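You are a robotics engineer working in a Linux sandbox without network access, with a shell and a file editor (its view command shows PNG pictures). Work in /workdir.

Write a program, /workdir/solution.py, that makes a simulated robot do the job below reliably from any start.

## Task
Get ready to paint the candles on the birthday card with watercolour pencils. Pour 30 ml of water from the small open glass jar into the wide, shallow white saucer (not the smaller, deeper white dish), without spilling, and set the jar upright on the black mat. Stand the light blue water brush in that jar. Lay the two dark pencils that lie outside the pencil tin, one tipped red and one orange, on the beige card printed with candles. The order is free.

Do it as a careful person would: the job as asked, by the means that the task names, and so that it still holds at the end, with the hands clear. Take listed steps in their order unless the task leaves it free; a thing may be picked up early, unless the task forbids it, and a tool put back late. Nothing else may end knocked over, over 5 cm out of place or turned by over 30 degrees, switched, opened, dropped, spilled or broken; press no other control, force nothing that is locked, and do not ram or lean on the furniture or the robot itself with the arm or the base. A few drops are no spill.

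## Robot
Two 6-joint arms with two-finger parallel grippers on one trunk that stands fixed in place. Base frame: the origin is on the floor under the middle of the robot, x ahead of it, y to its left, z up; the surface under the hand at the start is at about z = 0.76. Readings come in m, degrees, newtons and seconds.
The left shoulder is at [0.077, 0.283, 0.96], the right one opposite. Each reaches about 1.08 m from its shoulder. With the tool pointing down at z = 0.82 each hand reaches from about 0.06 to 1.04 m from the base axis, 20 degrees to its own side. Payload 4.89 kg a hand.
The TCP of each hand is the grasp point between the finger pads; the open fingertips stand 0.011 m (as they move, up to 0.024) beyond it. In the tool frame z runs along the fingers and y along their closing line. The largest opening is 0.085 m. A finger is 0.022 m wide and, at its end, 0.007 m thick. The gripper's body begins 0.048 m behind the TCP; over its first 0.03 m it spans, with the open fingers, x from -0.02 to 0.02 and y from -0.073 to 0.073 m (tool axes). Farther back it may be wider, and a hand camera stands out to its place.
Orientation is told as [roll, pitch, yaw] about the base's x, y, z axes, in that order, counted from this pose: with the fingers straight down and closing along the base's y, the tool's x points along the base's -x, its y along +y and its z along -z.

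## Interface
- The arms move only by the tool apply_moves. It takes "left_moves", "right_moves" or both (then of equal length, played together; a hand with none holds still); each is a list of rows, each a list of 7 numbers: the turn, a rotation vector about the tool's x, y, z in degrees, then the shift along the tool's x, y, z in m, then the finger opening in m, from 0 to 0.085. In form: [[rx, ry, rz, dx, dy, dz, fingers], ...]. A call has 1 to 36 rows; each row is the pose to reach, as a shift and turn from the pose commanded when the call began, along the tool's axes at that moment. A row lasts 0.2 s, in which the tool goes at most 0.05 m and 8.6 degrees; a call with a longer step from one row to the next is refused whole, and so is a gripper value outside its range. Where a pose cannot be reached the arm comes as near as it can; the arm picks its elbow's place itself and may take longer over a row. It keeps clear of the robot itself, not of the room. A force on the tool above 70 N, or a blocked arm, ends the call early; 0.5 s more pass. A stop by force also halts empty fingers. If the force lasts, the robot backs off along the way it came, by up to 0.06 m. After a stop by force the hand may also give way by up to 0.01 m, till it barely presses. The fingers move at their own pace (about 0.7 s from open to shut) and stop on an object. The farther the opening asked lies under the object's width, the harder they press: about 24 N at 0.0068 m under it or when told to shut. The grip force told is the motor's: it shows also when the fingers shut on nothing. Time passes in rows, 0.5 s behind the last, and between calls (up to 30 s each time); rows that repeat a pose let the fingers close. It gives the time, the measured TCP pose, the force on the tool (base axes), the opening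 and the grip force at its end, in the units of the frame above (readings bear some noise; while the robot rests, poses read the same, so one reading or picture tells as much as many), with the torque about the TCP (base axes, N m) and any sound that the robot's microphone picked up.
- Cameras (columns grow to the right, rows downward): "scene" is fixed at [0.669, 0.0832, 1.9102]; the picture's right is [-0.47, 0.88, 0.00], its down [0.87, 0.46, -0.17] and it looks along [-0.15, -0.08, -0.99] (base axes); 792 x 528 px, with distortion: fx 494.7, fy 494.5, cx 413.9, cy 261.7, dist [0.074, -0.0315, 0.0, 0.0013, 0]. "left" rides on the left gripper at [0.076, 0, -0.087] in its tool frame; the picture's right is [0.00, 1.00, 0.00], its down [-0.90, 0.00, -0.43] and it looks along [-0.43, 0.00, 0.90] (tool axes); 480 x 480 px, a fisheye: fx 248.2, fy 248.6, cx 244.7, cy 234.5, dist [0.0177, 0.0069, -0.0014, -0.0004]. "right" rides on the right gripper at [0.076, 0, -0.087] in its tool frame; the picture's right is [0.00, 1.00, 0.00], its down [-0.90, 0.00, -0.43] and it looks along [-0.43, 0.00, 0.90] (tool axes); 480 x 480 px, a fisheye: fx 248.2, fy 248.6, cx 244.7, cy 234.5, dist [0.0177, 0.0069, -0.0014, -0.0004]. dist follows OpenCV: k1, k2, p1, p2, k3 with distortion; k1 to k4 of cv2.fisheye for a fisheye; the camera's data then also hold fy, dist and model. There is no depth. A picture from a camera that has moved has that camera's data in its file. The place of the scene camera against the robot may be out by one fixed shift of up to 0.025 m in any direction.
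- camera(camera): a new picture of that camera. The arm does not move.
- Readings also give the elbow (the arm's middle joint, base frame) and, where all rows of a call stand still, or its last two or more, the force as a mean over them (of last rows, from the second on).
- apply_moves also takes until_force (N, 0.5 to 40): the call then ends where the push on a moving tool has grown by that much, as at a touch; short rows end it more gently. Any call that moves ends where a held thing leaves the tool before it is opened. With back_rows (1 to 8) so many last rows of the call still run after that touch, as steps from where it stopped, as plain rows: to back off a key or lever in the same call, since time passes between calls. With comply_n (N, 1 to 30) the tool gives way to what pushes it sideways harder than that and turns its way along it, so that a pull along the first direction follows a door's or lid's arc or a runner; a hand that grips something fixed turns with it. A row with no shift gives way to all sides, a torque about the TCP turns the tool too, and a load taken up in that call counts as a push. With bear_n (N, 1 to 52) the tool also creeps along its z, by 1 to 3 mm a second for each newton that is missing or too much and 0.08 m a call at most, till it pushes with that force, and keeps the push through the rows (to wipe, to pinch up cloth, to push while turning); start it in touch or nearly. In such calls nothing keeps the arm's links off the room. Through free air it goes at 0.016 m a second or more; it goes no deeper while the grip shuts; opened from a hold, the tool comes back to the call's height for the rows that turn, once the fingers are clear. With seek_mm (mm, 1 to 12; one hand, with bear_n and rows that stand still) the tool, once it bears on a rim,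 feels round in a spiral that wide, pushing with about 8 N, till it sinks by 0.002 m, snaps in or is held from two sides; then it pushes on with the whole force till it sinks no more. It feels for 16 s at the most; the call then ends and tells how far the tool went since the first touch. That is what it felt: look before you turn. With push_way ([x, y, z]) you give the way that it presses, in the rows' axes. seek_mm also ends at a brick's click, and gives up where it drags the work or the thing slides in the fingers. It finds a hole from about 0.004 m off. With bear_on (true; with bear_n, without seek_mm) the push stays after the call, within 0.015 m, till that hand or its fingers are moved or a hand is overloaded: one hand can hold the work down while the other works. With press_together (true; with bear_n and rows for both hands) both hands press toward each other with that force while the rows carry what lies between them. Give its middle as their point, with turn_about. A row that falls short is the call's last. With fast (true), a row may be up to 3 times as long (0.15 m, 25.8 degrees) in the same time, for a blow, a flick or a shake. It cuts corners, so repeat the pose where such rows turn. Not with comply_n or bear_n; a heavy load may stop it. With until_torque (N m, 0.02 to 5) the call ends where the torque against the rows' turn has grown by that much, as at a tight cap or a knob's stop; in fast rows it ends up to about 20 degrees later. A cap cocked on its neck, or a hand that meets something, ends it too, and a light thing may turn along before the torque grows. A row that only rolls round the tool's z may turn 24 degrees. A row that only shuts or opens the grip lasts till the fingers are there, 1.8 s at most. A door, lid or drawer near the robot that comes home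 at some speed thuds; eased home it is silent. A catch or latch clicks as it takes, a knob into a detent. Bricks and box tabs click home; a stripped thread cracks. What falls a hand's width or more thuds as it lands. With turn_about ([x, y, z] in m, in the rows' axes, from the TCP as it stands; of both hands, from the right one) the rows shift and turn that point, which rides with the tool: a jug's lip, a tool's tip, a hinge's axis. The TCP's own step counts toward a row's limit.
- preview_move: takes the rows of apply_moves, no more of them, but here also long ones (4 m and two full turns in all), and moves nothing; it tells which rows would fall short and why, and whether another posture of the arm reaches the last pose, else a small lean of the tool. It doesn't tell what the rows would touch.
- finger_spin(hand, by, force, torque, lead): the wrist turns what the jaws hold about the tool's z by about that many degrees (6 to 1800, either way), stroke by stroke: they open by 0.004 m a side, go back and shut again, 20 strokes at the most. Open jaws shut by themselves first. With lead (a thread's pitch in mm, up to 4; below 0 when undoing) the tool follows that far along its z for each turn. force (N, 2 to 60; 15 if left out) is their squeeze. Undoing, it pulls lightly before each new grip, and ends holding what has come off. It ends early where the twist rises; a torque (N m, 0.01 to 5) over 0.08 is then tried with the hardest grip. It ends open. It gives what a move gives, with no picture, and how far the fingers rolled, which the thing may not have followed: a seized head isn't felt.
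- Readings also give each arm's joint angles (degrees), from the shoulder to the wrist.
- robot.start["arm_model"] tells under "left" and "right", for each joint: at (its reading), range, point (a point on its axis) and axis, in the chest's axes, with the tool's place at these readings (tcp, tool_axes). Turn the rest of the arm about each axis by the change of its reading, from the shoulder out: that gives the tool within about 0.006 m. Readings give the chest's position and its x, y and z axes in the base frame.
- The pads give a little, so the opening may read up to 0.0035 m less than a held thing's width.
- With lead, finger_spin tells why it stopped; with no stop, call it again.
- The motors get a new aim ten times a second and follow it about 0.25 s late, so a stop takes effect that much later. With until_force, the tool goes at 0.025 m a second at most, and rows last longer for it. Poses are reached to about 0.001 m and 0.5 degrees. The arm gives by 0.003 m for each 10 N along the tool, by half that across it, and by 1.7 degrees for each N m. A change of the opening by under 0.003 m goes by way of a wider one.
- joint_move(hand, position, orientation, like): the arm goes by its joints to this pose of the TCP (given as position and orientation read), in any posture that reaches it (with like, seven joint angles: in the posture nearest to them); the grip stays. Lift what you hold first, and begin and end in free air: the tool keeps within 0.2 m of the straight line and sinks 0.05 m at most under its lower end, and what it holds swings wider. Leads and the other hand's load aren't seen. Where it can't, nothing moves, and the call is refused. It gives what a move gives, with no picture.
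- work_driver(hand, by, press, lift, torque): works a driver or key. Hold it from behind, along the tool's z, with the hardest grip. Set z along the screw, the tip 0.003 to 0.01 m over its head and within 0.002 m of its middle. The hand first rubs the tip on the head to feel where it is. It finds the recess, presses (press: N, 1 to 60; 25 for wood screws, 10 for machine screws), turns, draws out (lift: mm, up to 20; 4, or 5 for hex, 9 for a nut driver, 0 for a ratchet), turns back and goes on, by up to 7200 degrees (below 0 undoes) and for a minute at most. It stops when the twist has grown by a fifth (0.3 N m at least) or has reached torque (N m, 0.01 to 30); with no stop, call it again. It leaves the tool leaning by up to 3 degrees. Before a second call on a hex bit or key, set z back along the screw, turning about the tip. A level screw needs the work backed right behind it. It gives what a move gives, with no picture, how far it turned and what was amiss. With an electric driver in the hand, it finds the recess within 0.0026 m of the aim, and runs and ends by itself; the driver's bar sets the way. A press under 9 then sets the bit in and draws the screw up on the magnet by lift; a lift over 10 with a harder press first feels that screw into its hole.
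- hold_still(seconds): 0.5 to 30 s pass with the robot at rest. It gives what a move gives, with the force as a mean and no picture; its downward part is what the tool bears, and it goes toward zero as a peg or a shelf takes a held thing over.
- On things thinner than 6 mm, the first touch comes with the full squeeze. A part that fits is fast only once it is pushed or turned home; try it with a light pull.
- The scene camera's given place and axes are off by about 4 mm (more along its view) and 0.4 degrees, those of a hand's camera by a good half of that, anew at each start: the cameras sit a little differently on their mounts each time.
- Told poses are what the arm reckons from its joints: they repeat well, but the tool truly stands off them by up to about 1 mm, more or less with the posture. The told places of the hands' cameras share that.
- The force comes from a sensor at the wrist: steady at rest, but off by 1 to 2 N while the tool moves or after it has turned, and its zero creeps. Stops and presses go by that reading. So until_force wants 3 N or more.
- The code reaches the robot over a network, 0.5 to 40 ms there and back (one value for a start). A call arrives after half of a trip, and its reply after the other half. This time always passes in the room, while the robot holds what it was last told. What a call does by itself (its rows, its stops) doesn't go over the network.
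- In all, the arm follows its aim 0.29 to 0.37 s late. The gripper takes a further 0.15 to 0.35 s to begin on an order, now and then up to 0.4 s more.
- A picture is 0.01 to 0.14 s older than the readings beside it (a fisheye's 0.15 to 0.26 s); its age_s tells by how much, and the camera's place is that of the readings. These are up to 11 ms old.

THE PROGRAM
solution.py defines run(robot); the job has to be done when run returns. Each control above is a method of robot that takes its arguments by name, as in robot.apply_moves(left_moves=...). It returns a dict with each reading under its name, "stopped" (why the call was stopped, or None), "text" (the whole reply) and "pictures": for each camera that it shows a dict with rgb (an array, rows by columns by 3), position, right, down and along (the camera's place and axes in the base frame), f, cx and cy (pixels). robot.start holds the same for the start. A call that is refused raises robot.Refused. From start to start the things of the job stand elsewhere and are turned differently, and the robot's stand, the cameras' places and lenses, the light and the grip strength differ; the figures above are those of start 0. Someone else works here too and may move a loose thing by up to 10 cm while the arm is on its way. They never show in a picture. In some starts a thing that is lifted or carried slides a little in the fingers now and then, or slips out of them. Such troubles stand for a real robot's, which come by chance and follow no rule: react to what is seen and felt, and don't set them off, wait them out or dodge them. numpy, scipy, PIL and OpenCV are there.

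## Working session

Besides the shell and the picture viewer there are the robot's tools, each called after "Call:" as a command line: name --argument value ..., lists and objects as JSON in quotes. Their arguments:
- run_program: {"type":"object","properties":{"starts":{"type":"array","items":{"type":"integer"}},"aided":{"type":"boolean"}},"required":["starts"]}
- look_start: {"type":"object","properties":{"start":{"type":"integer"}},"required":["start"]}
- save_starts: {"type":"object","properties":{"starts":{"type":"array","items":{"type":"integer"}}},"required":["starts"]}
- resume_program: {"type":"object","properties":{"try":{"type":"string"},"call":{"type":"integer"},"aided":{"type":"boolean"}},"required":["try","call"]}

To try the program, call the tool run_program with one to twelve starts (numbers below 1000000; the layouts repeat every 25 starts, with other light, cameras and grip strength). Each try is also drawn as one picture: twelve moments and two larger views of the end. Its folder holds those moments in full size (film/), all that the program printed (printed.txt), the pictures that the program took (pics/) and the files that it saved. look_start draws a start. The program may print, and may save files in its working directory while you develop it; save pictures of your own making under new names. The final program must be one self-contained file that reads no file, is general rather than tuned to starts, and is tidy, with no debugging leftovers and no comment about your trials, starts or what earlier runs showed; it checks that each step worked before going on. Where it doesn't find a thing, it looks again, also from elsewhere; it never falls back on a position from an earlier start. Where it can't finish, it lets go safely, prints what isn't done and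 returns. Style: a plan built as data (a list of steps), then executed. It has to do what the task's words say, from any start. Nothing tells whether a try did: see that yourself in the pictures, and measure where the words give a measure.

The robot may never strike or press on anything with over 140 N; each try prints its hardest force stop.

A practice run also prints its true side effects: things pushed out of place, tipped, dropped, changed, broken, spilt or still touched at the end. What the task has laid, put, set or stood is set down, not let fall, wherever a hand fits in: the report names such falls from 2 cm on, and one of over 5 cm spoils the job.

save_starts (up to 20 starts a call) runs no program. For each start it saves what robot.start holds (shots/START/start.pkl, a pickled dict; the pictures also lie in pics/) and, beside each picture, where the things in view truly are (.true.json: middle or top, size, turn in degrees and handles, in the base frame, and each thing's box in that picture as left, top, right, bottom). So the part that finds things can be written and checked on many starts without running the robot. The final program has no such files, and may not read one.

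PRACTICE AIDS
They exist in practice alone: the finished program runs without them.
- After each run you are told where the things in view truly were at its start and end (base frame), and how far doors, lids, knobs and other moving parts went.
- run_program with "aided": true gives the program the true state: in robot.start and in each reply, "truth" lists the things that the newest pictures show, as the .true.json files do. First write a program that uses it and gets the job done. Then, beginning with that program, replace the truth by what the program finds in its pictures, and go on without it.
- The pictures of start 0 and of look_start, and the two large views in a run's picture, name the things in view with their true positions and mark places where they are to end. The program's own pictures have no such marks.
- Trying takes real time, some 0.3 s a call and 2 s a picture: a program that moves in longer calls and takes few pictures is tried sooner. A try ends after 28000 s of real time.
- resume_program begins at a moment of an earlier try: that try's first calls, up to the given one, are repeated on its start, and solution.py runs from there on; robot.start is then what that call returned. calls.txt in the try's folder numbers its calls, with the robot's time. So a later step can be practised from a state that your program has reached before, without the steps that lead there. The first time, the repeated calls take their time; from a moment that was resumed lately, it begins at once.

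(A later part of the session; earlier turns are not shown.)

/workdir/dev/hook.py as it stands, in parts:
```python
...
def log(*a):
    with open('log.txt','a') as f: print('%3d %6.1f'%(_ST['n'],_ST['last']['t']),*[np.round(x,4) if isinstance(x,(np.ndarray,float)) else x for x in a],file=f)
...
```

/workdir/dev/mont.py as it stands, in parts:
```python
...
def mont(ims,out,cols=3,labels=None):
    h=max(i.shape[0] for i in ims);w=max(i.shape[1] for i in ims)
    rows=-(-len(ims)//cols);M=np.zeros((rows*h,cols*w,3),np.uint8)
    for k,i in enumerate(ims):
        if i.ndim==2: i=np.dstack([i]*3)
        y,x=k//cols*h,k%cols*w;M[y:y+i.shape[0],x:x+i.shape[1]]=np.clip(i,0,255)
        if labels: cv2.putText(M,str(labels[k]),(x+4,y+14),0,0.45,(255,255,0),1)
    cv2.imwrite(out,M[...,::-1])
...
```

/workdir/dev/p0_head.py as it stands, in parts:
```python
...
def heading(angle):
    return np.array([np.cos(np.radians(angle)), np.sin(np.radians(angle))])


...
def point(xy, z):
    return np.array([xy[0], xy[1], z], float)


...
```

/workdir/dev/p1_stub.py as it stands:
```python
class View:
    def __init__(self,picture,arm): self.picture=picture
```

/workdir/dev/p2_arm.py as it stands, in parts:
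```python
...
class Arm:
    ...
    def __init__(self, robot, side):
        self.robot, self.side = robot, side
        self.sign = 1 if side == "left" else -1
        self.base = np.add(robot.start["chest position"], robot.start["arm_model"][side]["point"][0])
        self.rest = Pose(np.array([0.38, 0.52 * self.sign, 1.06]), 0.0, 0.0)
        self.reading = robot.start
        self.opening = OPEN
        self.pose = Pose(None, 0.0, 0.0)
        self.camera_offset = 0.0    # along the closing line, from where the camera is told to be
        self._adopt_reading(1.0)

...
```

```bash
cd /workdir; cat $(ls -d runs/* | tail -1)/log.txt | cut -c1-150
```

```text
 17   24.1 plan 0.0142 right 15 -25 -0.3824 36.0076
 20   28.2 jar [0.925, -0.035, 0.788] 70.0 0 [ 56.  -0. 120.] [-0.9, -1.3, 2.6] 0.0853 0.1
 22   29.3 jar2 [0.925, -0.035, 0.788] 70.0 0 [18. -1. 86.] [-0.7, -0.8, 2.0] 0.0853 0.2
 24   30.5 jar3 [0.925, -0.035, 0.788] 70.0 0 [20. -0. 44.] [-0.9, -0.9, 2.2] 0.0853 0.1
 25   34.8 feel False
 27   36.7 grip [0.925, -0.035, 0.788] 71.0 0 [-1.  0. -4.] [-0.5, -0.4, -0.2] 0.0724 24.0
 29   38.5 lift [0.925, -0.035, 0.811] 71.0 0 [-1.  0. -4.] [-0.3, -0.1, -2.9] 0.0724 23.3
 31   40.6 carry [0.867, -0.086, 0.811] 67.0 1 [-1. -0. -4.] [0.1, -0.3, -2.9] 0.0724 23.6
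 33   42.7 carry [0.81, -0.137, 0.812] 64.0 1 [-2. -0. -5.] [-0.1, 0.1, -2.7] 0.0724 23.6
 35   44.9 carry [0.753, -0.188, 0.811] 61.0 0 [-1.  0. -4.] [-0.2, 0.3, -3.0] 0.0724 23.5
 37   47.0 carry [0.695, -0.239, 0.811] 58.0 0 [-1. -1. -5.] [0.3, 0.0, -3.2] 0.0724 24.0
 39   49.1 carry [0.638, -0.29, 0.811] 55.0 0 [-1. -0. -4.] [0.1, 0.1, -3.8] 0.0724 23.5
 41   50.9 pour15 [0.632, -0.29, 0.819] 56.0 15 [-1. -0. -4.] [0.3, 0.3, -4.0] 0.0724 23.6
 43   52.4 pour28 [0.63, -0.29, 0.825] 58.0 28 [-2. -1. -4.] [0.8, 1.4, -4.8] 0.0724 24.2
 45   55.5 pour40 [0.63, -0.29, 0.829] 62.0 40 [-1. -1. -4.] [1.0, 1.5, -5.2] 0.0724 23.3
 47   57.4 pour46 [0.631, -0.29, 0.83] 64.0 46 [-2. -0. -4.] [0.9, 1.6, -5.1] 0.0724 23.9
 49   59.0 pour50 [0.632, -0.29, 0.83] 66.0 50 [-2. -0. -4.] [0.9, 2.1, -5.2] 0.0724 23.9
 51   62.6 held [0.632, -0.29, 0.83] 66.0 50 [-2. -0. -4.] [0.9, 2.1, -5.2] 0.0724 23.9
 53   66.7 back [0.638, -0.29, 0.811] 55.0 0 [-2. -0. -4.] [-0.4, -0.3, -2.6] 0.0724 23.3
 55   68.6 carry [0.645, -0.219, 0.811] 60.0 1 [-1.  0. -5.] [0.1, -0.1, -2.6] 0.0724 23.9
 57   70.6 carry [0.652, -0.149, 0.811] 66.0 0 [-1. -0. -4.] [-0.3, -0.8, -2.0] 0.0724 24.4
 59   72.5 carry [0.66, -0.079, 0.81] 71.0 0 [-2. -0. -4.] [-0.3, -0.3, -2.2] 0.0724 24.1
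 61   74.5 carry [0.667, -0.009, 0.811] 76.0 0 [-2. -0. -4.] [-0.3, -0.7, -1.9] 0.0724 23.7
 63   76.4 carry [0.674, 0.062, 0.81] 81.0 1 [-1.  0. -4.] [-0.4, -0.3, -1.6] 0.0724 23.7
 65   78.3 carry [0.682, 0.132, 0.81] 86.0 0 [-2. -0. -4.] [-0.6, -0.9, -1.3] 0.0724 24.1
 67   80.2 carry [0.688, 0.202, 0.81] 92.0 0 [-1. -0. -4.] [-0.6, -0.5, -1.3] 0.0724 23.6
 68   83.9 STOP stopped in row 14 (right hand): the force on the tool changed by as much as was asked; the commanded pose now lies on the row's line, 
 68   83.9 down True [0.001  0.0003 0.    ]
 69   83.9 down [0.689, 0.202, 0.788] 92.0 0 [-2. -0. -4.] [-0.1, 0.1, 0.9] 0.0724 23.6
 72   87.3 jar3 [0.689, 0.202, 0.788] 91.0 0 [20. -0. 46.] [0.0, 0.1, -0.5] 0.0853 0.0
 74   88.8 jar [0.689, 0.202, 0.788] 91.0 0 [ 59.  -0. 129.] [0.1, 0.2, -0.2] 0.0853 0.2
 74   88.8 plan 1.0032 left -86.0 11 0
 80  104.9 pen [0.403, -0.167, 0.763] -86.0 0 [ -0.   1. 131.] [-1.7, -1.6, 1.7] 0.0853 0.0
 82  106.9 pen2 [0.403, -0.167, 0.763] -86.0 0 [-0.  0. 51.] [-1.7, -1.2, 1.6] 0.0349 0.1
 83  111.2 STOP stopped in row 18 (left hand): the force on the tool changed by as much as was asked; the commanded pose now lies on the row's line, a
 83  111.2 touch True [-0.0005  0.0003 -0.0009] [-0.1, 0.2, 0.8]
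 86  113.5 pgrip [0.404, -0.167, 0.763] -86.0 5 [ 0.  0. 21.] [0.2, 0.2, 0.4] 0.0076 23.8
 88  115.1 plift [0.403, -0.167, 0.796] -86.0 5 [ 1. -0. 21.] [-0.3, -0.1, -0.6] 0.0076 24.1
 90  121.2 pover [0.854, 0.064, 0.796] 11.0 5 [ 0. -0. 20.] [2.0, 0.9, -2.0] 0.0076 23.6
 91  123.9 down False [0. 0. 0.]
 95  128.8 pdone [0.854, 0.064, 0.767] 11.0 5 [  1.  -0. 163.] [0.2, -0.2, -0.4] 0.0853 0.0
 95  128.8 plan 0.6937 left -60.0 11 0
100  135.6 pen [0.397, 0.289, 0.763] -60.0 0 [ -0.  -0. 130.] [-1.6, -0.7, 1.3] 0.0853 0.2
102  137.5 pen2 [0.397, 0.289, 0.763] -60.0 0 [ 0. -0. 50.] [-1.5, -0.6, 1.7] 0.0353 0.0
103  141.9 STOP stopped in row 19 (left hand): the force on the tool changed by as much as was asked; the commanded pose now lies on the row's line, a
103  141.9 touch True [ 0.0004 -0.0002 -0.0011] [0.1, -0.4, 0.5]
106  144.0 pgrip [0.397, 0.289, 0.763] -60.0 1 [ 0. -0. 21.] [0.2, -0.2, 0.5] 0.0076 23.3
108  145.6 plift [0.396, 0.29, 0.796] -60.0 1 [ 1. -0. 21.] [0.2, 0.2, -0.6] 0.0076 23.2
111  153.4 pover [0.846, 0.104, 0.796] 11.0 1 [ 0.  0. 20.] [1.0, 0.8, -1.5] 0.0076 23.7
112  156.1 down False [0. 0. 0.]
116  161.0 pdone [0.846, 0.104, 0.767] 11.0 1 [  1.   1. 163.] [0.5, 0.1, -0.7] 0.0853 0.1
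116  161.0 brush 50 1
116  161.0 plan 0.9873 left -7.514
119  166.0 brush [0.712, 0.072, 0.769] -91.0 90 [ 21.  -0. 118.] [2.0, 0.6, -1.1] 0.0853 0.0
121  168.0 brush2 [0.712, 0.072, 0.769] -91.0 90 [21. -0. 47.] [2.3, 0.7, -0.8] 0.0349 0.0
122  170.9 touch False [-0.0004  0.      0.    ]
124  172.4 bgrip [0.711, 0.072, 0.769] -3.0 90 [21.  1. 18.] [-0.3, -0.3, 0.7] 0.0155 14.7
126  174.5 blift [0.711, 0.072, 0.833] -4.0 90 [21.  0. 18.] [-0.2, 0.2, -0.9] 0.0155 15.0
128  179.5 bover [0.736, 0.196, 0.883] -179.0 50 [21.  1. 18.] [-3.5, 0.2, 0.6] 0.0155 15.3
130  186.1 in False False
131  186.1 bin [0.722, 0.198, 0.825] -179.0 50 [21.  1. 18.] [0.3, 0.0, -0.1] 0.0155 15.4
133  187.7 bopen [0.718, 0.201, 0.82] 170.0 49 [27.  2. 20.] [0.3, 0.1, -0.4] 0.0202 0.1
136  191.1 bdone [0.718, 0.201, 0.82] 170.0 49 [27.  3. 89.] [0.4, 0.3, -0.3] 0.0853 0.0
138  211.7 bdone [0.718, 0.201, 0.82] 170.0 49 [27.  3. 89.] [0.4, 0.3, -0.3] 0.0853 0.0
139  211.7 bdone [0.689, 0.202, 0.788] 91.0 0 [70.  1. 95.] [0.4, 0.3, -0.3] 0.0853 0.0
141  213.5 bdone [0.718, 0.201, 0.82] 170.0 49 [  9.   3. 143.] [0.7, -0.5, -0.5] 0.0853 0.0
143  216.2 bdone [0.718, 0.201, 0.82] 170.0 49 [ 20.  24. 139.] [-0.6, -0.9, 0.2] 0.0853 0.0
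```

```bash
cd /workdir; grep -m1 STOP runs/007_start0/log.txt; cat > dev/data.py <<'EOF'
import pickle,glob,cv2,numpy as np
def metas(pat):
    for d in sorted(glob.glob('/workdir/runs/'+pat)):
        try: M=pickle.load(open(d+'/meta.pkl','rb'))
        except Exception: continue
        for m in M:
            m['dir']=d; m['id']=d.split('/')[-1].replace('_start','s')+':%d'%m['n']; yield m
def rgb(m): return np.ascontiguousarray(cv2.imread('%s/pics/%03d_%s.png'%(m['dir'],m['n'],m['cam']))[...,::-1])
def pic(m): return dict(m['pic'],rgb=rgb(m))
EOF
cat > dev/show.py <<'EOF'
import sys; sys.path.insert(0,'/workdir/dev')
from data import *; from mont import mont
want=sys.argv[2:]
M=[m for m in metas(sys.argv[1]) if str(m['n']) in want or m['tag'] in want]
mont([rgb(m) for m in M],'/workdir/v/m.png',3 if len(M)!=4 and len(M)!=2 else 2,[m['id']+' '+str(m['tag']) for m in M])
EOF
python3 dev/show.py '007*' 2 4 6 11 17 20 39 45 51
```

```text
 68   83.9 STOP stopped in row 14 (right hand): the force on the tool changed by as much as was asked; the commanded pose now lies on the row's line, as far along as  [-0.3, -0.4, -0.1] [-0.1, 0.1, 0.9][ WARN:0@0.048] global loadsave.cpp:275 findDecoder imread_('/workdir/runs/007_start0/pics/006_left.png'): can't open/read file: check file path/integrity
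Traceback (most recent call last):
  File "/workdir/dev/show.py", line 5, in <module>
    mont([rgb(m) for m in M],'/workdir/v/m.png',3 if len(M)!=4 and len(M)!=2 else 2,[m['id']+' '+str(m['tag']) for m in M])
          ~~~^^^
  File "/workdir/dev/data.py", line 8, in rgb
    def rgb(m): return np.ascontiguousarray(cv2.imread('%s/pics/%03d_%s.png'%(m['dir'],m['n'],m['cam']))[...,::-1])
                                            ~~~~~~~~~~~~~~~~~~~~~~~~~~~~~~~~~~~~~~~~~~~~~~~~~~~~~~~~~~~~^^^^^^^^^^
TypeError: 'NoneType' object is not subscriptable
```

View /workdir/v/m.png

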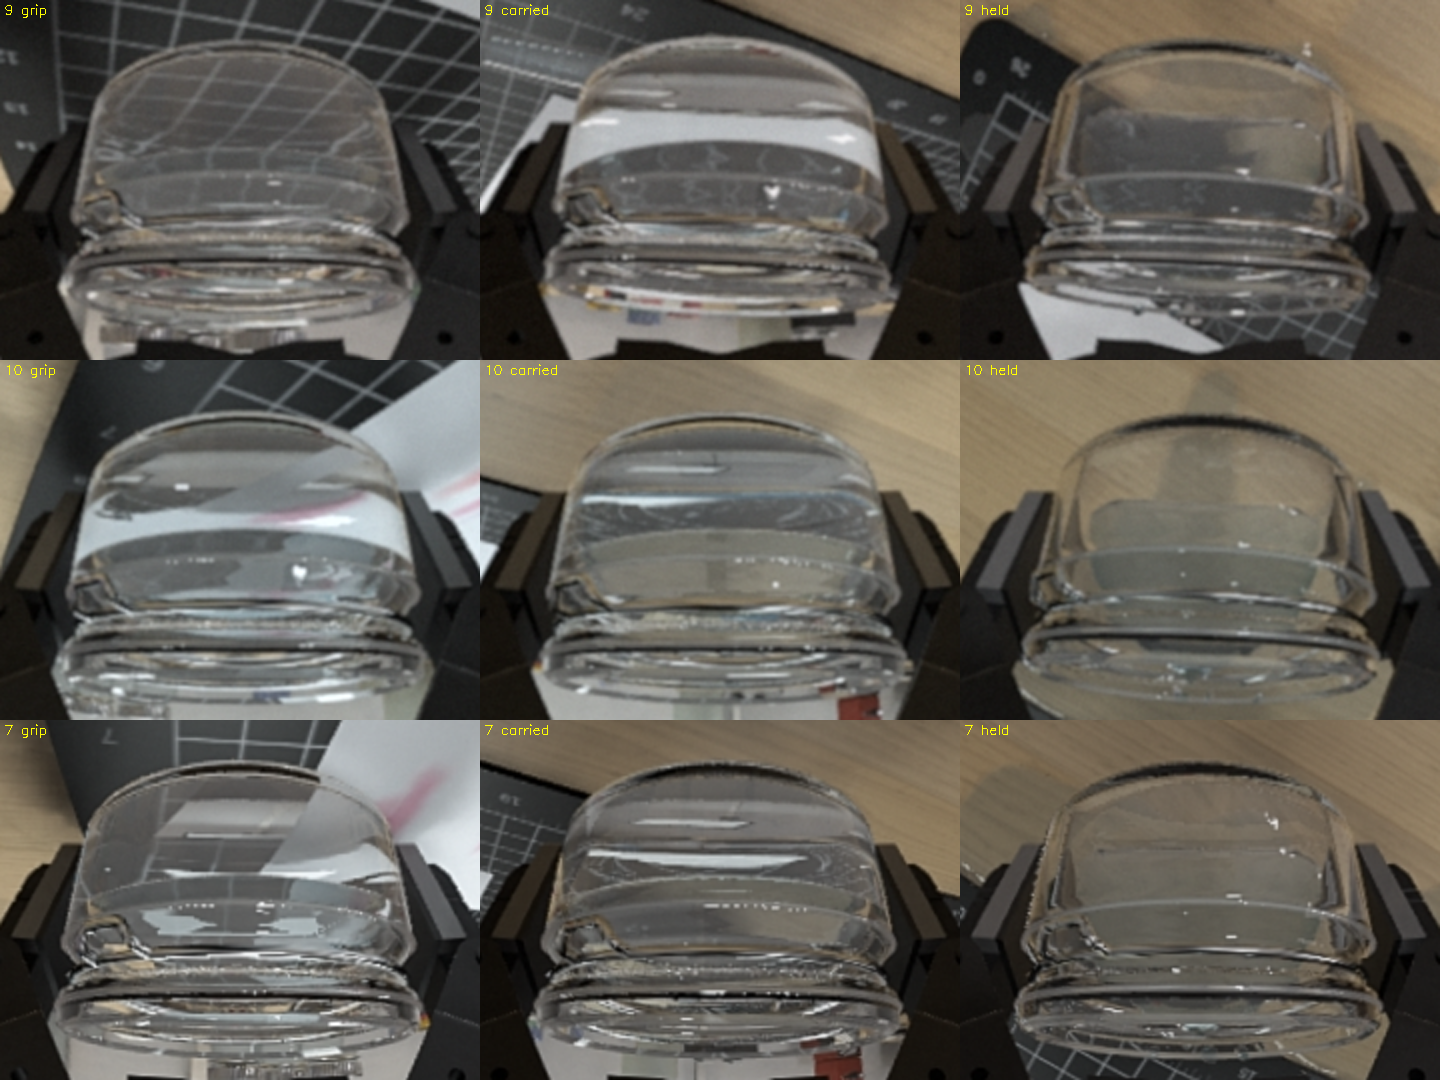

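Call:
run_program --starts '[9,5,7]' --aided true

```text
start 9: the program crashed; ended at 155 s after 116 calls; force stops 0; side effects: spilled 30 ml or g; palette was pushed out of place; water brush/cap was pushed out of place; something was spilt; picture: runs/008_start9/film.png
truly, at the start (base frame, m): water jar middle [0.847, -0.047, 0.788], turned -30.0 degrees; mixing saucer middle [0.575, -0.19, 0.768], turned -90.0 degrees; craft mat top [0.738, 0.237, 0.762], turned -90.0 degrees; water brush middle [0.612, 0.173, 0.769], turned -88.0 degrees; scarlet pencil middle [0.33, 0.353, 0.763], turned -97.0 degrees; birthday card middle [0.75, 0.185, 0.763], its own corners [[0.631, 0.234, 0.763], [0.657, 0.096, 0.763], [0.869, 0.136, 0.763], [0.843, 0.273, 0.763]], 100% lying open; orange pencil middle [0.359, -0.109, 0.763], turned 175.0 degrees; cherry pencil middle [0.667, 0.447, 0.769], turned -119.0 degrees; magenta pencil middle [0.674, 0.443, 0.769], turned -119.0 degrees; crimson pencil middle [0.681, 0.44, 0.769], turned -119.0 degrees; yellow pencil middle [0.645, 0.46, 0.769], turned -119.0 degrees; violet pencil middle [0.688, 0.435, 0.769], turned -119.0 degrees; lemon pencil middle [0.638, 0.464, 0.769], turned -119.0 degrees; indigo pencil middle [0.695, 0.431, 0.769], turned -119.0 degrees; cobalt pencil middle [0.704, 0.429, 0.769], turned -119.0 degrees; navy pencil middle [0.71, 0.423, 0.769], turned -119.0 degrees
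truly, at the end (base frame, m): water jar middle [0.592, 0.307, 0.788], turned 6.0 degrees; mixing saucer middle [0.459, -0.247, 0.768], turned -92.0 degrees; craft mat top [0.738, 0.238, 0.762], turned -90.0 degrees; water brush middle [0.627, 0.181, 0.769], turned 2.0 degrees; scarlet pencil middle [0.747, 0.205, 0.767], turned -169.0 degrees; birthday card middle [0.75, 0.185, 0.763], its own corners [[0.631, 0.234, 0.763], [0.657, 0.097, 0.763], [0.869, 0.136, 0.763], [0.843, 0.274, 0.763]], 100% lying open; orange pencil middle [0.753, 0.166, 0.767], turned -169.0 degrees; craft mat middle [0.738, 0.238, 0.761], turned -90.0 degrees; graphite pencil middle [0.805, 0.374, 0.769], turned -119.0 degrees; white pencil middle [0.798, 0.378, 0.769], turned -119.0 degrees; black pencil middle [0.791, 0.382, 0.769], turned -119.0 degrees; charcoal pencil middle [0.784, 0.386, 0.769], turned -119.0 degrees; peat pencil middle [0.776, 0.39, 0.769], turned -119.0 degrees; chestnut pencil middle [0.769, 0.394, 0.769], turned -119.0 degrees; rust pencil middle [0.762, 0.398, 0.769], turned -119.0 degrees; ochre pencil middle [0.754, 0.4, 0.769], turned -119.0 degrees
truly, parts that move: small spray bottle trigger turns from 0 (shut) to 20 (open) degrees: -0 at the start, -0 to -0 on the way, -0 at the end; heat tool switch slides from 0 (shut) to 12 (open) mm: 0 at the start, 0 to 0 on the way, 0 at the end
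Traceback (most recent call last):
  File "solution.py", line 357, in run
    _run(_Spy(robot))
    ~~~~^^^^^^^^^^^^^
  File "solution.py", line 296, in run
    tilt,butt=BRUSH[round(TRUTH['craft mat']['top'][0]*100),round(TRUTH['craft mat']['top'][1]*100),round(TRUTH[name]['yaw'])]
              ~~~~~^^^^^^^^^^^^^^^^^^^^^^^^^^^^^^^^^^^^^^^^^^^^^^^^^^^^^^^^^^^^^^^^^^^^^^^^^^^^^^^^^^^^^^^^^^^^^^^^^^^^^^^^^^^
KeyError: (74, 24, 2)

start 5: the program ran to its end; ended at 214 s after 140 calls; force stops 0; side effects: none; picture: runs/008_start5/film.png
truly, at the start (base frame, m): water jar middle [0.774, -0.133, 0.788], turned -101.0 degrees; mixing saucer middle [0.625, -0.24, 0.768], turned -90.0 degrees; craft mat top [0.788, 0.187, 0.762], turned -90.0 degrees; water brush middle [0.662, 0.122, 0.769], turned -96.0 degrees; scarlet pencil middle [0.343, 0.221, 0.763], turned 158.0 degrees; birthday card middle [0.8, 0.135, 0.763], its own corners [[0.681, 0.183, 0.763], [0.707, 0.046, 0.763], [0.919, 0.086, 0.763], [0.893, 0.223, 0.763]], 100% lying open; orange pencil middle [0.341, -0.211, 0.763], turned 8.0 degrees; small spray bottle trigger middle [0.741, -0.58, 0.94], turned to -0.0 degrees (shut 0.0, open 20.0); sponge middle [0.61, -0.37, 0.776]; heat tool switch middle [0.86, -0.332, 0.81], slid to 0.0 (shut 0.0, open 0.012); heat tool middle [0.846, -0.329, 0.783], turned -10.0 degrees; small spray bottle middle [0.77, -0.59, 0.872], turned -20.0 degrees; paint rag middle [0.615, -0.535, 0.762], its own corners [[0.545, -0.473, 0.76], [0.544, -0.48, 0.762], [0.548, -0.479, 0.764], [0.552, -0.475, 0.765]], 27% lying open; brush cap middle [0.6, -0.107, 0.768], turned 10.0 degrees; heat tool cord middle [0.907, -0.461, 0.767]; heat tool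 plug middle [0.92, -0.585, 0.806], turned -90.0 degrees
truly, at the end (base frame, m): water jar middle [0.638, 0.252, 0.788], turned -70.0 degrees; mixing saucer middle [0.625, -0.24, 0.768], turned -90.0 degrees; craft mat top [0.788, 0.187, 0.762], turned -90.0 degrees; water brush middle [0.667, 0.251, 0.82], turned 176.0 degrees; scarlet pencil middle [0.797, 0.155, 0.767], turned -169.0 degrees; birthday card middle [0.8, 0.135, 0.763], its own corners [[0.681, 0.183, 0.763], [0.707, 0.046, 0.763], [0.919, 0.086, 0.763], [0.893, 0.223, 0.763]], 100% lying open; orange pencil middle [0.805, 0.115, 0.767], turned 11.0 degrees; paint rag middle [0.615, -0.535, 0.762], its own corners [[0.545, -0.473, 0.76], [0.544, -0.48, 0.762], [0.548, -0.479, 0.764], [0.552, -0.475, 0.765]], 27% lying open; small spray bottle trigger middle [0.741, -0.58, 0.94], turned to -0.0 degrees (shut 0.0, open 20.0); sponge middle [0.61, -0.37, 0.776]; lemon pencil middle [0.688, 0.414, 0.769], turned -119.0 degrees; pencil tin lid middle [0.675, 0.665, 0.763], turned -86.0 degrees; yellow pencil middle [0.695, 0.409, 0.769], turned -119.0 degrees
truly, parts that move: small spray bottle trigger turns from 0 (shut) to 20 (open) degrees: -0 at the start, -0 to -0 on the way, -0 at the end; heat tool switch slides from 0 (shut) to 12 (open) mm: 0 at the start, 0 to 0 on the way, 0 at the end

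start 7: the program ran to its end; ended at 221 s after 141 calls; force stops 0; side effects: none; picture: runs/008_start7/film.png
truly, at the start (base frame, m): water jar middle [0.796, -0.229, 0.788], turned 134.0 degrees; mixing saucer middle [0.625, -0.34, 0.768], turned -90.0 degrees; craft mat top [0.788, 0.087, 0.762], turned -90.0 degrees; water brush middle [0.662, 0.022, 0.769], turned -95.0 degrees; scarlet pencil middle [0.364, 0.308, 0.763], turned -21.0 degrees; birthday card middle [0.8, 0.035, 0.763], its own corners [[0.681, 0.083, 0.763], [0.707, -0.054, 0.763], [0.919, -0.014, 0.763], [0.893, 0.123, 0.763]], 100% lying open; orange pencil middle [0.32, 0.029, 0.763], turned -76.0 degrees; brush cap middle [0.6, -0.207, 0.768], turned 10.0 degrees; lemon pencil middle [0.688, 0.314, 0.769], turned -119.0 degrees; yellow pencil middle [0.695, 0.309, 0.769], turned -119.0 degrees; cherry pencil middle [0.717, 0.297, 0.769], turned -119.0 degrees; magenta pencil middle [0.724, 0.293, 0.769], turned -119.0 degrees; crimson pencil middle [0.731, 0.29, 0.769], turned -119.0 degrees; sponge middle [0.61, -0.47, 0.776]; violet pencil middle [0.738, 0.284, 0.769], turned -119.0 degrees; indigo pencil middle [0.745, 0.281, 0.769], turned -119.0 degrees
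truly, at the end (base frame, m): water jar middle [0.638, 0.153, 0.788], turned 164.0 degrees; mixing saucer middle [0.625, -0.34, 0.768], turned -90.0 degrees; craft mat top [0.788, 0.087, 0.762], turned -90.0 degrees; water brush middle [0.667, 0.146, 0.819], turned 176.0 degrees; scarlet pencil middle [0.795, 0.054, 0.767], turned 11.0 degrees; birthday card middle [0.8, 0.035, 0.763], its own corners [[0.681, 0.084, 0.763], [0.707, -0.053, 0.763], [0.919, -0.013, 0.763], [0.893, 0.124, 0.763]], 100% lying open; orange pencil middle [0.803, 0.014, 0.767], turned 11.0 degrees; sponge middle [0.61, -0.47, 0.776]; paint rag middle [0.615, -0.635, 0.762], its own corners [[0.545, -0.573, 0.76], [0.544, -0.58, 0.762], [0.548, -0.579, 0.764], [0.551, -0.575, 0.765]], 27% lying open; small spray bottle trigger middle [0.741, -0.68, 0.94], turned to -0.0 degrees (shut 0.0, open 20.0); pencil tin lid middle [0.675, 0.565, 0.763], turned -86.0 degrees; chipboard gift tag middle [0.61, 0.735, 0.761], turned -82.0 degrees
truly, parts that move: heat tool switch slides from 0 (shut) to 12 (open) mm: 0 at the start, 0 to 0 on the way, 0 at the end; small spray bottle trigger turns from 0 (shut) to 20 (open) degrees: -0 at the start, -0 to -0 on the way, -0 at the end
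```

```bash
cd /workdir; for d in $(ls -d runs/* | tail -3); do echo $d; grep -E "NOTE|lost| grip| held| back| down \[|pover|pdone| brush [0-9]|bgrip|bin|bopen|bdone| in " $d/log.txt | head -n -2| cut -c1-90; done
```

```text
runs/008_start5
 27   37.7 grip [0.774, -0.133, 0.788] -100.0 0 [-1.  0. -4.] [0.2, 0.2, 0.5] 0.0736 32.9
 47   58.7 held [0.581, -0.243, 0.83] -99.0 49 [-1.  0. -4.] [3.9, -2.1, -0.6] 0.0736 32.7
 49   62.9 back [0.588, -0.242, 0.81] -105.0 1 [-1.  1. -4.] [0.4, 0.2, -2.0] 0.0736 32.6
 64   80.0 STOP stopped in row 14 (right hand): the force on the tool changed by as much a
 65   80.0 down [0.638, 0.252, 0.788] -70.0 0 [-1. -0. -4.] [-0.6, 0.3, 0.8] 0.0736 32.2
 79  107.5 STOP stopped in row 19 (left hand): the force on the tool changed by as much as
 86  117.9 pover [0.805, 0.115, 0.796] 11.0 4 [-1.  0. 20.] [-0.8, -0.2, -1.1] 0.0076 32.7
 91  124.9 pdone [0.805, 0.115, 0.767] 11.0 4 [ -2.   1. 163.] [0.2, -0.2, 0.2] 0.0853 0.1
 99  137.2 STOP stopped in row 19 (left hand): the force on the tool changed by as much as
107  147.7 pover [0.796, 0.155, 0.797] -169.0 4 [-0.  1. 20.] [-3.2, 0.4, -1.3] 0.0076 33.
112  154.7 pdone [0.797, 0.155, 0.767] -169.0 4 [ -1.   0. 164.] [0.8, -0.1, 0.1] 0.0853 0
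112  154.7 brush 35 1
120  166.0 bgrip [0.663, 0.122, 0.769] 171.0 90 [21. -1. 22.] [-0.1, 0.5, 0.0] 0.0156 22.6
126  179.7 in False False
127  179.7 bin [0.678, 0.25, 0.839] 172.0 35 [20. -0. 24.] [-0.4, 0.1, -0.8] 0.0156 23.9
129  181.3 bopen [0.667, 0.251, 0.82] 176.0 49 [41.  0. 28.] [0.4, -0.3, -0.5] 0.0204 0.1
132  184.8 bdone [0.667, 0.251, 0.82] 176.0 49 [41.  0. 99.] [0.3, -0.5, -1.0] 0.0853 0.1
134  205.4 bdone [0.667, 0.251, 0.82] 176.0 49 [41.  0. 99.] [0.3, -0.5, -1.0] 0.0853 0.1
135  205.4 bdone [0.638, 0.252, 0.788] -70.0 0 [ 84.  -0. 100.] [0.3, -0.5, -1.0] 0.0853 0
runs/008_start7
 27   37.1 grip [0.796, -0.228, 0.788] 134.0 0 [-2.  1. -3.] [-0.4, 0.7, -0.6] 0.0732 28.4
 47   58.7 held [0.582, -0.335, 0.829] 112.0 50 [-2.  1. -4.] [-0.5, 0.1, -3.2] 0.0732 28.
 49   62.8 back [0.589, -0.336, 0.81] 124.0 1 [-2.  1. -3.] [-0.4, 0.0, -2.7] 0.0732 29.3
 64   79.8 STOP stopped in row 14 (right hand): the force on the tool changed by as much a
 65   79.8 down [0.638, 0.153, 0.788] 164.0 0 [-2.  1. -3.] [-0.2, 0.2, 1.4] 0.0732 28.6
 79  106.2 STOP stopped in row 18 (left hand): the force on the tool changed by as much as
 87  119.0 pover [0.804, 0.013, 0.795] 11.0 2 [-0. -0. 21.] [-0.8, -2.8, -3.6] 0.0076 28.9
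 92  126.9 pdone [0.803, 0.014, 0.767] 11.0 2 [  1.   1. 163.] [0.5, 0.2, 0.1] 0.0851 0.0
100  140.3 STOP stopped in row 19 (left hand): the force on the tool changed by as much as
108  152.7 pover [0.795, 0.054, 0.798] 11.0 3 [ 0. -0. 20.] [-0.1, -0.8, -1.5] 0.0076 28.4
113  159.7 pdone [0.795, 0.054, 0.767] 11.0 4 [  1.   1. 165.] [0.2, -0.4, -0.1] 0.0847 0.
113  159.7 brush 20 1
121  171.7 bgrip [0.662, 0.022, 0.769] -177.0 90 [21.  0. 28.] [0.4, 0.0, 0.0] 0.0137 17.4
127  186.0 in False False
128  186.0 bin [0.673, 0.145, 0.846] 166.0 20 [20.  0. 29.] [0.2, 0.0, -0.1] 0.0137 17.7
130  187.8 bopen [0.667, 0.146, 0.819] 176.0 49 [45. -0. 40.] [0.2, -0.1, -0.1] 0.0203 0.0
133  191.3 bdone [0.667, 0.146, 0.819] 176.0 49 [ 45.  -1. 111.] [0.2, 0.0, -0.4] 0.0851 0
135  211.8 bdone [0.667, 0.146, 0.819] 176.0 49 [ 45.  -1. 111.] [0.2, 0.0, -0.4] 0.0851 0
136  211.8 bdone [0.638, 0.153, 0.788] 164.0 0 [ 88.  -0. 107.] [0.2, 0.0, -0.4] 0.0851 0.
runs/008_start9
 27   36.3 grip [0.847, -0.047, 0.788] -30.0 0 [-1. -0. -4.] [-0.4, 0.3, 0.9] 0.0737 37.3
 51   61.1 held [0.519, -0.2, 0.808] -42.0 50 [ 1.  0. 22.] [-2.6, 0.1, -4.1] 0.0725 36.5
 53   65.2 back [0.545, -0.195, 0.786] -29.0 0 [ 2.  0. 22.] [-0.2, 0.0, -2.0] 0.0725 36.8
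 68   79.7 STOP stopped in row 4 (right hand): the force on the tool changed by as much as
 69   79.7 down [0.592, 0.307, 0.788] 6.0 0 [ 2.  0. 22.] [1.6, -0.1, 1.7] 0.0725 36.7
 83  105.5 STOP stopped in row 19 (left hand): the force on the tool changed by as much as
 90  115.0 pover [0.753, 0.167, 0.794] -169.0 4 [-1.  0. 21.] [-0.6, 0.7, 0.3] 0.0074 38.0
 91  117.9 STOP stopped in row 10 (left hand): the force on the tool changed by as much as
 95  122.3 pdone [0.753, 0.166, 0.767] -169.0 3 [  0.  -0. 163.] [0.4, -0.2, -0.6] 0.0846 
103  136.0 STOP stopped in row 18 (left hand): the force on the tool changed by as much as
```

```bash
cd /workdir; grep -E " lift| carry|NOTE" runs/008_start9/log.txt | head -6; ls runs/007_start0/pics/*.png | xargs -n1 basename | tr '\n' ' '; python3 -c "
import sys;sys.path.insert(0,'dev')
from data import *
print([(m['n'],m['tag']) for m in metas('007*')][:14])"; head -12 runs/007_start0/calls.txt | tr '\n' ';'
```

```text
 29   38.0 lift [0.847, -0.047, 0.811] -30.0 0 [-2.  0. -4.] [0.4, 0.6, -2.3] 0.0737 37.1
 31   40.5 carry [0.792, -0.076, 0.789] -25.0 0 [ 2. -0. 21.] [-0.3, -0.5, 2.3] 0.0725 37.4
 33   42.4 carry [0.731, -0.105, 0.788] -26.0 0 [ 2. -0. 22.] [2.5, 1.8, 2.1] 0.0725 37.2
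 35   44.3 carry [0.67, -0.135, 0.788] -27.0 1 [ 2. -0. 22.] [3.0, 2.0, 4.0] 0.0725 37.3
 37   46.1 carry [0.608, -0.165, 0.786] -28.0 0 [ 2. -0. 22.] [0.1, -0.4, -2.4] 0.0725 37.3
 39   48.0 carry [0.546, -0.196, 0.786] -29.0 0 [ 2. -1. 22.] [0.0, 0.2, -2.2] 0.0725 37.0
000_left.png 000_right.png 000_scene.png 002_left.png 004_left.png 007_left.png 011_right.png 013_right.png 015_right.png 018_right.png 020_right.png 024_right.png 026_right.png 028_right.png 032_right.png 034_right.png 037_right.png 039_right.png 041_right.png 044_right.png 046_right.png 048_right.png 051_right.png 053_right.png 056_right.png 058_right.png 061_right.png 063_right.png 066_right.png 068_right.png 070_right.png 073_right.png 075_right.png 077_right.png 080_right.png 082_right.png 086_right.png 088_right.png 092_left.png 096_left.png 098_left.png 103_left.png 105_left.png 108_left.png 114_left.png 116_left.png 119_left.png 122_left.png 127_left.png 129_left.png 133_left.png 138_left.png 142_left.png 144_left.png 147_left.png 150_left.png 152_left.png 156_left.png 158_left.png 161_left.png 164_left.png 165_left.png 167_left.png 169_left.png [(2, 'near'), (4, 'mid'), (6, 'far'), (9, 'near'), (11, 'mid'), (13, 'far'), (15, 'saucer'), (17, 'spot'), (20, 'jar'), (22, 'jar2'), (24, 'jar3'), (27, 'grip'), (29, 'lift'), (31, 'carry')]
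1 2.3 s apply_moves;2 2.3 s camera;3 4.6 s apply_moves;4 4.7 s camera;5 6.8 s apply_moves;6 6.8 s camera;7 11.3 s apply_moves;8 13.0 s apply_moves;9 13.0 s camera;10 14.9 s apply_moves;11 14.9 s camera;12 17.2 s apply_moves;
```

```bash
cd /workdir; cat > dev/data.py <<'EOF'
import pickle,glob,cv2,numpy as np,os
def metas(*pats):
    for d in sorted(sum((glob.glob('/workdir/runs/'+p) for p in pats),[])):
        try: M=pickle.load(open(d+'/meta.pkl','rb'))
        except Exception: continue
        F=sorted((f for f in glob.glob(d+'/pics/*.png') if not os.path.basename(f).startswith('000')),key=lambda f:int(os.path.basename(f).split('_')[0]))
        for m,f in zip(M,F):
            assert m['cam'] in os.path.basename(f)
            m['file']=f; m['dir']=d; m['id']=d.split('/')[-1].replace('_start','s')+':%d'%m['n']; yield m
def rgb(m): return np.ascontiguousarray(cv2.imread(m['file'])[...,::-1])
def pic(m): return dict(m['pic'],rgb=rgb(m))
EOF
python3 dev/show.py '007*' 2 4 6 11 17 20 39 45 51
```

```text
(no output)
```

View /workdir/v/m.png

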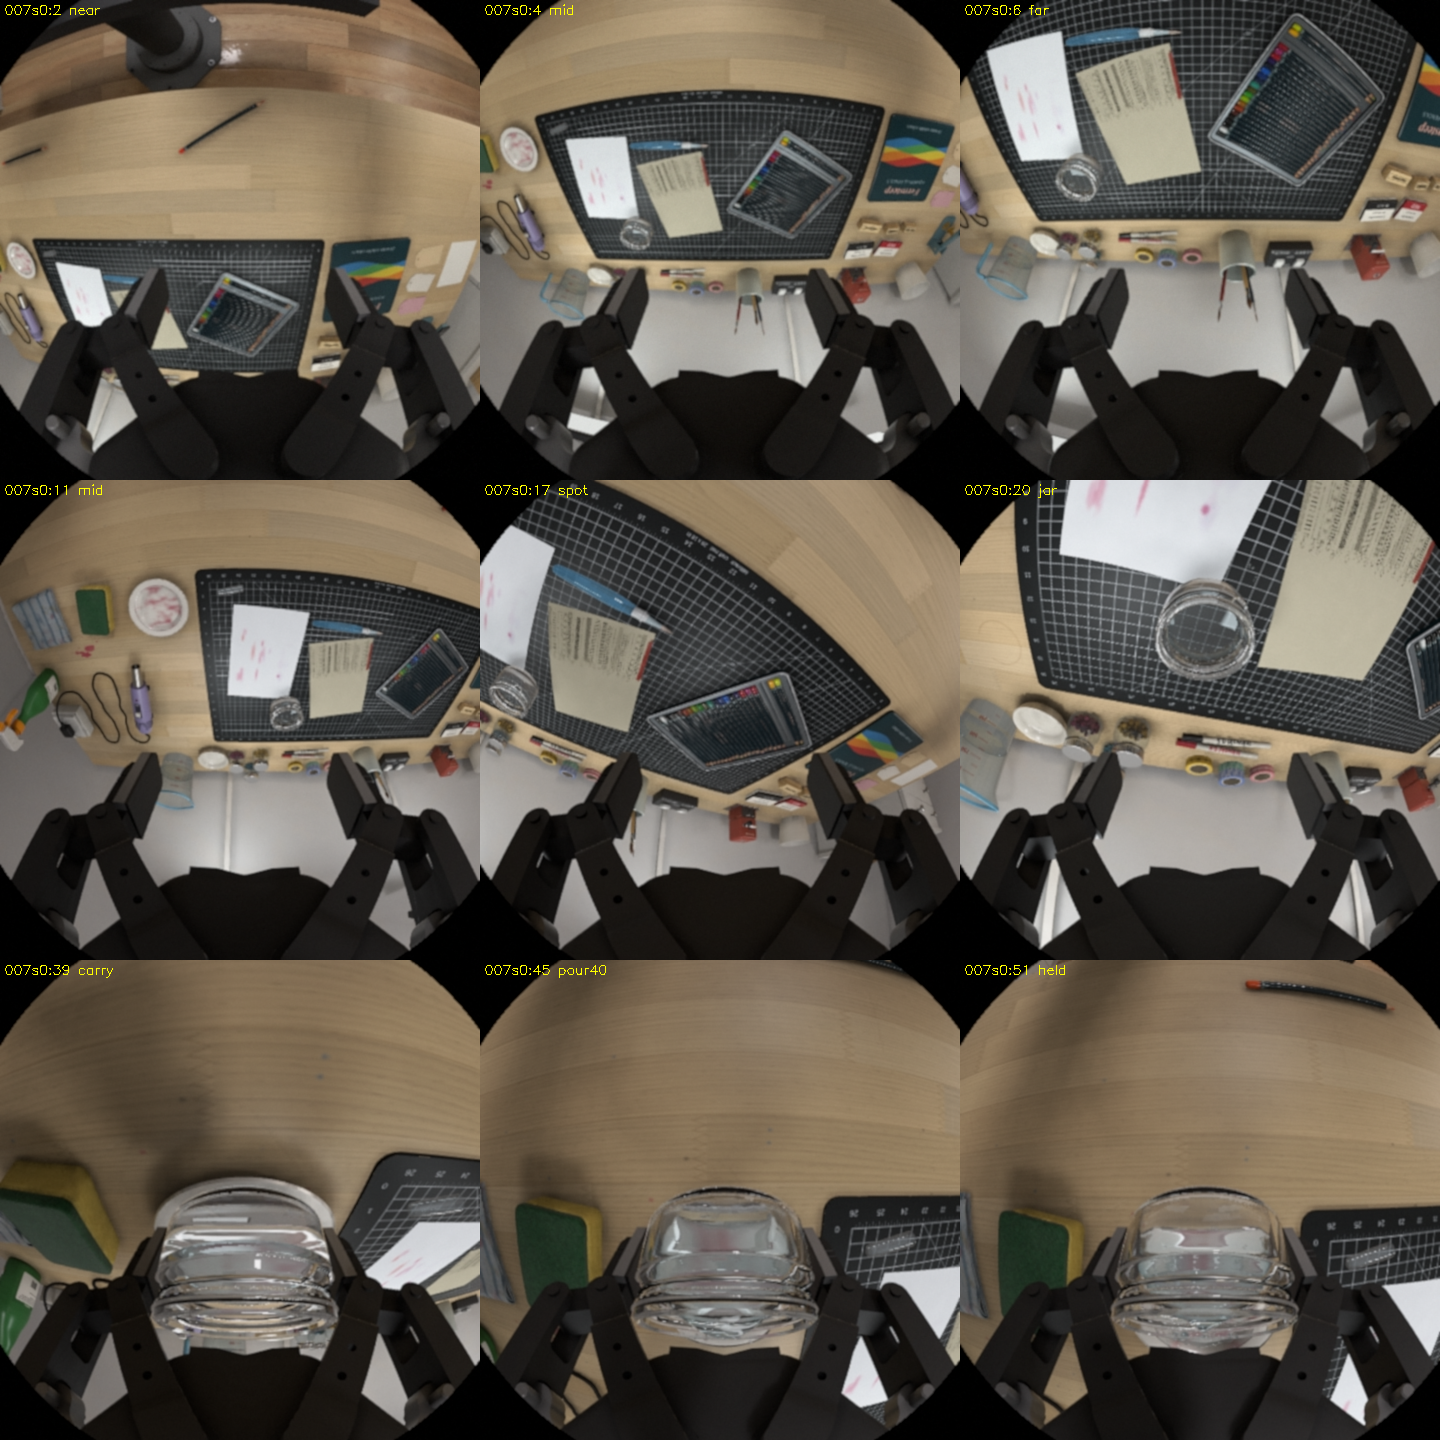

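```bash
cd /workdir; cat > dev/p1a_view.py <<'EOF'
# -------------------------------------------------------------------------------------- pictures

class View:
    """One picture with its camera's geometry and, for a hand camera, the hand's."""

    def __init__(self, picture, arm=None):
        self.picture = picture
        self.eye = np.array(picture["position"], float)
        self.axes = np.array([picture["right"], picture["down"], picture["along"]], float).T
        self.rgb = np.asarray(picture["rgb"], np.float32)
        self.tcp = self.tool_axes = self.gap = None
        if arm:
            self.tcp, self.tool_axes = arm.measured()
            self.gap = arm.gap
            self.rgb = self.rgb * arm.white_balance
            self.eye = self.eye + arm.camera_offset * self.tool_axes[:, 1]

    def pixels(self, local):
        """Columns and rows of points given in the camera's axes, and whether they are in view."""
        lens, k = self.picture, self.picture["dist"]
        x, y, z = np.moveaxis(local, -1, 0)
        side = np.maximum(np.hypot(x, y), 1e-9)
        angle = np.arctan2(side, z)
        if lens["model"] == "fisheye":
            scale = angle * np.polyval([*k[::-1], 1], angle ** 2) / side
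        else:
            slope = np.tan(np.minimum(angle, 0.9))
            scale = slope * np.polyval([k[4], k[1], k[0], 1], slope ** 2) / side
        u, v = lens["cx"] + lens["f"] * x * scale, lens["cy"] + lens["fy"] * y * scale
        rows, columns = self.rgb.shape[:2]
        seen = (angle < 1.06) & (u > 1) & (v > 1) & (u < columns - 2) & (v < rows - 2)
        return u.astype(np.float32), v.astype(np.float32), seen

    def behind_hand(self, points):
        """Whether the gripper hides these points from its own camera."""
        hidden = np.zeros(points.shape[:-1], bool)
        if self.tcp is None:
            return hidden
        eye = (self.eye - self.tcp) @ self.tool_axes
        rays = (points - self.eye) @ self.tool_axes
        for x in (0.014, -0.011):
            reach = (x - eye[0]) / np.minimum(rays[..., 0], -1e-6)
            y, z = np.abs(eye[1] + reach * rays[..., 1]), eye[2] + reach * rays[..., 2]
            finger = (z < 0.026 - 1.6 * self.gap ** 2) & (y > self.gap / 2 - 0.004)
            finger &= (y < self.gap / 2 + 0.02) | (z < -0.015)
            hidden |= finger | (z < -0.04) | ((z < -0.025) & (y > self.gap / 2 - 0.014))
        return hidden

    def sample(self, points):
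        """Colours at a grid of points, and where they can be seen."""
        u, v, seen = self.pixels((points - self.eye) @ self.axes)
        colours = cv2.remap(self.rgb, u, v, cv2.INTER_LINEAR, borderMode=cv2.BORDER_REPLICATE)
        return colours, seen & ~self.behind_hand(points)


class Chart:
    """A view redrawn to scale on a level plane; rows run along x and columns along y.

    light, warmth (red over blue) and redness (red over green) are logarithms, so that their
    differences do not depend on how bright the room is.
    """

    def __init__(self, view, z, area, cell):
        self.corner, self.cell = np.array(area[0], float), cell
        x, y = np.meshgrid(*(np.arange(low, high, cell) for low, high in zip(*area)), indexing="ij")
        self.xy = np.dstack([x, y])
        rgb, self.seen = view.sample(np.dstack([x, y, np.full_like(x, z)]))
        self.light, self.warmth, self.redness = tones(rgb)

    def cells(self, length):
        return max(1, int(round(length / self.cell)))

    def blur(self, image, sigma):
        return cv2.GaussianBlur(np.float32(image), (0, 0), sigma / self.cell)

    def disc(self, radius):
        return cv2.getStructuringElement(cv2.MORPH_ELLIPSE, (2 * self.cells(radius) + 1,) * 2)

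    def offsets(self, radius):
        """x and y of the cells of a square kernel."""
        steps = np.arange(-self.cells(radius), self.cells(radius) + 1) * self.cell
        return np.meshgrid(steps, steps, indexing="ij")

    def mean_over(self, image, kernel):
        """Mean of the image under the kernel at every cell; what is unseen counts as zero."""
        return correlate(image * self.seen, kernel / kernel.sum())

    def peaks(self, score, floor, spacing, count):
        """Places and heights of the highest local maxima."""
        top = ndimage.maximum_filter(score, 2 * self.cells(spacing) + 1)
        rows, columns = np.nonzero((score == top) & (score > floor))
        order = np.argsort(-score[rows, columns])[:count]
        return [(self.xy[rows[i], columns[i]], score[rows[i], columns[i]]) for i in order]


def tones(rgb):
    red, green, blue = np.moveaxis(np.log(rgb + 8.0), -1, 0)
    return np.log(rgb.mean(-1) + 8.0), red - blue, red - green


def correlate(image, kernel):
    return cv2.filter2D(np.float32(image), -1, np.float32(kernel), borderType=cv2.BORDER_CONSTANT)


def ramp(value, low, high):
    return np.clip((value - low) / (high - low), 0.0, 1.0)


def around(xy, radius):
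    return np.subtract(xy[:2], radius), np.add(xy[:2], radius)


def refine(score, guess, steps):
    """Climbs from guess to the nearest maximum of score. Returns the place and the score there."""
    guess, steps = np.asarray(guess, float), np.asarray(steps, float)
    simplex = np.vstack([np.zeros(len(guess)), np.eye(len(guess))])
    best = optimize.minimize(lambda u: -score(guess + u * steps), simplex[0], method="Nelder-Mead",
                             options={"initial_simplex": simplex, "xatol": 0.05, "fatol": 1e-3})
    return guess + best.x * steps, -best.fun


EOF
cat >> dev/data.py <<'EOF'
import json,types,sys
from scipy.spatial.transform import Rotation
def shots():
    for i in range(20):
        d=pickle.load(open(f'/workdir/shots/{i}/start.pkl','rb')); T={}
        for c in ('scene','left','right'):
            for t in json.load(open(f'/workdir/shots/{i}/pics/000_{c}.true.json'))['things']:
                if t['name']!='craft mat' or 'top' in t: T.setdefault(t['name'],t)
        for c in ('left','right','scene'):
            yield dict(id=f'shot{i}{c[0]}',cam=c,tag='shot' if c!='scene' else 'scene',truth=T,file=f'/workdir/shots/{i}/pics/000_{c}.png',dir=f'shot{i}',n=0,
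                reading={k:v for k,v in d.items() if k.startswith(c+'_')},pic={k:v for k,v in d['pictures'][c].items() if k!='rgb'})
def load(*parts):
    S=types.ModuleType('S'); src=''.join(open(f).read() for p in parts for f in sorted(glob.glob(f'/workdir/dev/{p}*.py')))
    open('/tmp/S.py','w').write(src); exec(compile(src,'/tmp/S.py','exec'),S.__dict__); return S
class FakeArm:
    def __init__(s,m,wb=(1,1,1),off=0):
        s.side=c=m['cam']; s.reading=r=m['reading']; s.gap=r[c+'_finger_gap']; s.white_balance=np.float32(wb); s.camera_offset=off
    def measured(s):
        return np.array(s.reading[s.side+'_position']),Rotation.from_euler('xyz',s.reading[s.side+'_orientation'],degrees=True).as_matrix()@np.diag([-1.,1,-1])
EOF
rm dev/p1_stub.py; cat > dev/t_col.py <<'EOF'
from data import *
S=load('p0','p1a')
out={}
for m in shots():
    if m['cam']=='scene': continue
    v=S.View(pic(m),FakeArm(m)); T=m['truth']; M=np.array(T['craft mat']['top'])
    def at(n,d): t=T[n]; return np.array(t['centre'])+S.point(d*S.heading(t['yaw']),0.002)
    pts=dict(paper=(M+[-0.12,-0.2,0],.015),card=(M+[0.06,-0.04,0],.02),mat=(M+[-0.16,0.06,0],.02),matedge=(M+[-0.2,0.0,0],.003),wood=(M+[-0.25,-0.1 if m['cam']=='right' else .1,0],.02),brush=(at('water brush',0.025),.002),
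      saucer=(at('mixing saucer',0.05)+[0,0,.006],.002),sauin=(at('mixing saucer',0),.025))
    for n in ('scarlet','orange'):
        pts[n+'+']=(at(n+' pencil',0.080),.001); pts[n+'-']=(at(n+' pencil',-0.080),.001); pts[n+'0']=(at(n+' pencil',0.03),.001)
    for k,(p,r) in pts.items():
        g=np.linspace(-r,r,7); P=p+np.dstack([*np.meshgrid(g,g),np.zeros((7,7))])
        c,seen=v.sample(P)
        if seen.all() and np.linalg.norm(p-v.eye)<0.6: out.setdefault(k,[]).append(S.tones(c.mean((0,1))))
np.set_printoptions(precision=2,suppress=True)
for k,a in out.items():
    a=np.array(a); print('%-9s'%k,len(a),*[np.percentile(a[:,i],[0,10,50,90,100]) for i in range(3)])
EOF
cd dev; python3 t_col.py; python3 show.py '007*' 80 82 88 119 124 128 131 141 116
```

```text
paper     29 [5.24 5.32 5.44 5.5  5.56] [-0.1  -0.08 -0.02  0.02  0.09] [-0.06 -0.04 -0.02  0.01  0.04]
mat       25 [3.75 3.95 4.1  4.25 4.34] [-0.1  -0.07 -0.04  0.02  0.08] [-0.07 -0.06 -0.03  0.01  0.03]
matedge   33 [3.46 3.76 3.98 4.22 4.42] [-0.1  -0.08 -0.05 -0.    0.11] [-0.08 -0.06 -0.04 -0.01  0.04]
wood      39 [4.55 4.67 4.93 5.04 5.11] [0.29 0.33 0.38 0.42 0.52] [0.09 0.11 0.14 0.17 0.21]
brush     36 [4.48 4.62 4.77 4.91 4.94] [-0.59 -0.57 -0.44 -0.35 -0.27] [-0.39 -0.38 -0.3  -0.23 -0.2 ]
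scarlet+  18 [3.92 4.21 4.47 4.74 4.88] [0.51 0.63 0.9  1.27 1.38] [0.29 0.41 0.7  0.95 1.09]
scarlet0  21 [3.39 3.55 3.92 4.4  4.74] [-0.14 -0.04  0.12  0.26  0.32] [-0.11 -0.06  0.04  0.12  0.12]
saucer    20 [5.04 5.14 5.3  5.46 5.52] [-0.    0.02  0.07  0.1   0.12] [-0.01 -0.    0.02  0.05  0.06]
sauin     20 [4.98 5.07 5.21 5.36 5.39] [0.05 0.07 0.11 0.14 0.15] [0.06 0.06 0.08 0.11 0.12]
orange+   27 [4.37 4.42 4.63 4.9  5.01] [0.41 0.58 0.94 1.39 1.8 ] [0.27 0.35 0.56 0.8  0.92]
orange-   29 [4.31 4.52 4.8  4.97 5.04] [0.36 0.43 0.48 0.61 0.7 ] [0.13 0.18 0.23 0.32 0.39]
orange0   26 [3.36 3.53 3.94 4.47 4.93] [-0.06  0.04  0.17  0.28  0.31] [-0.09 -0.02  0.05  0.11  0.12]
card      8 [5.19 5.2  5.23 5.3  5.32] [0.1  0.12 0.16 0.2  0.2 ] [-0.    0.01  0.03  0.05  0.06]
scarlet-  20 [3.56 4.36 4.65 4.92 4.97] [0.37 0.4  0.49 0.65 0.95] [0.15 0.2  0.27 0.39 0.75]
```

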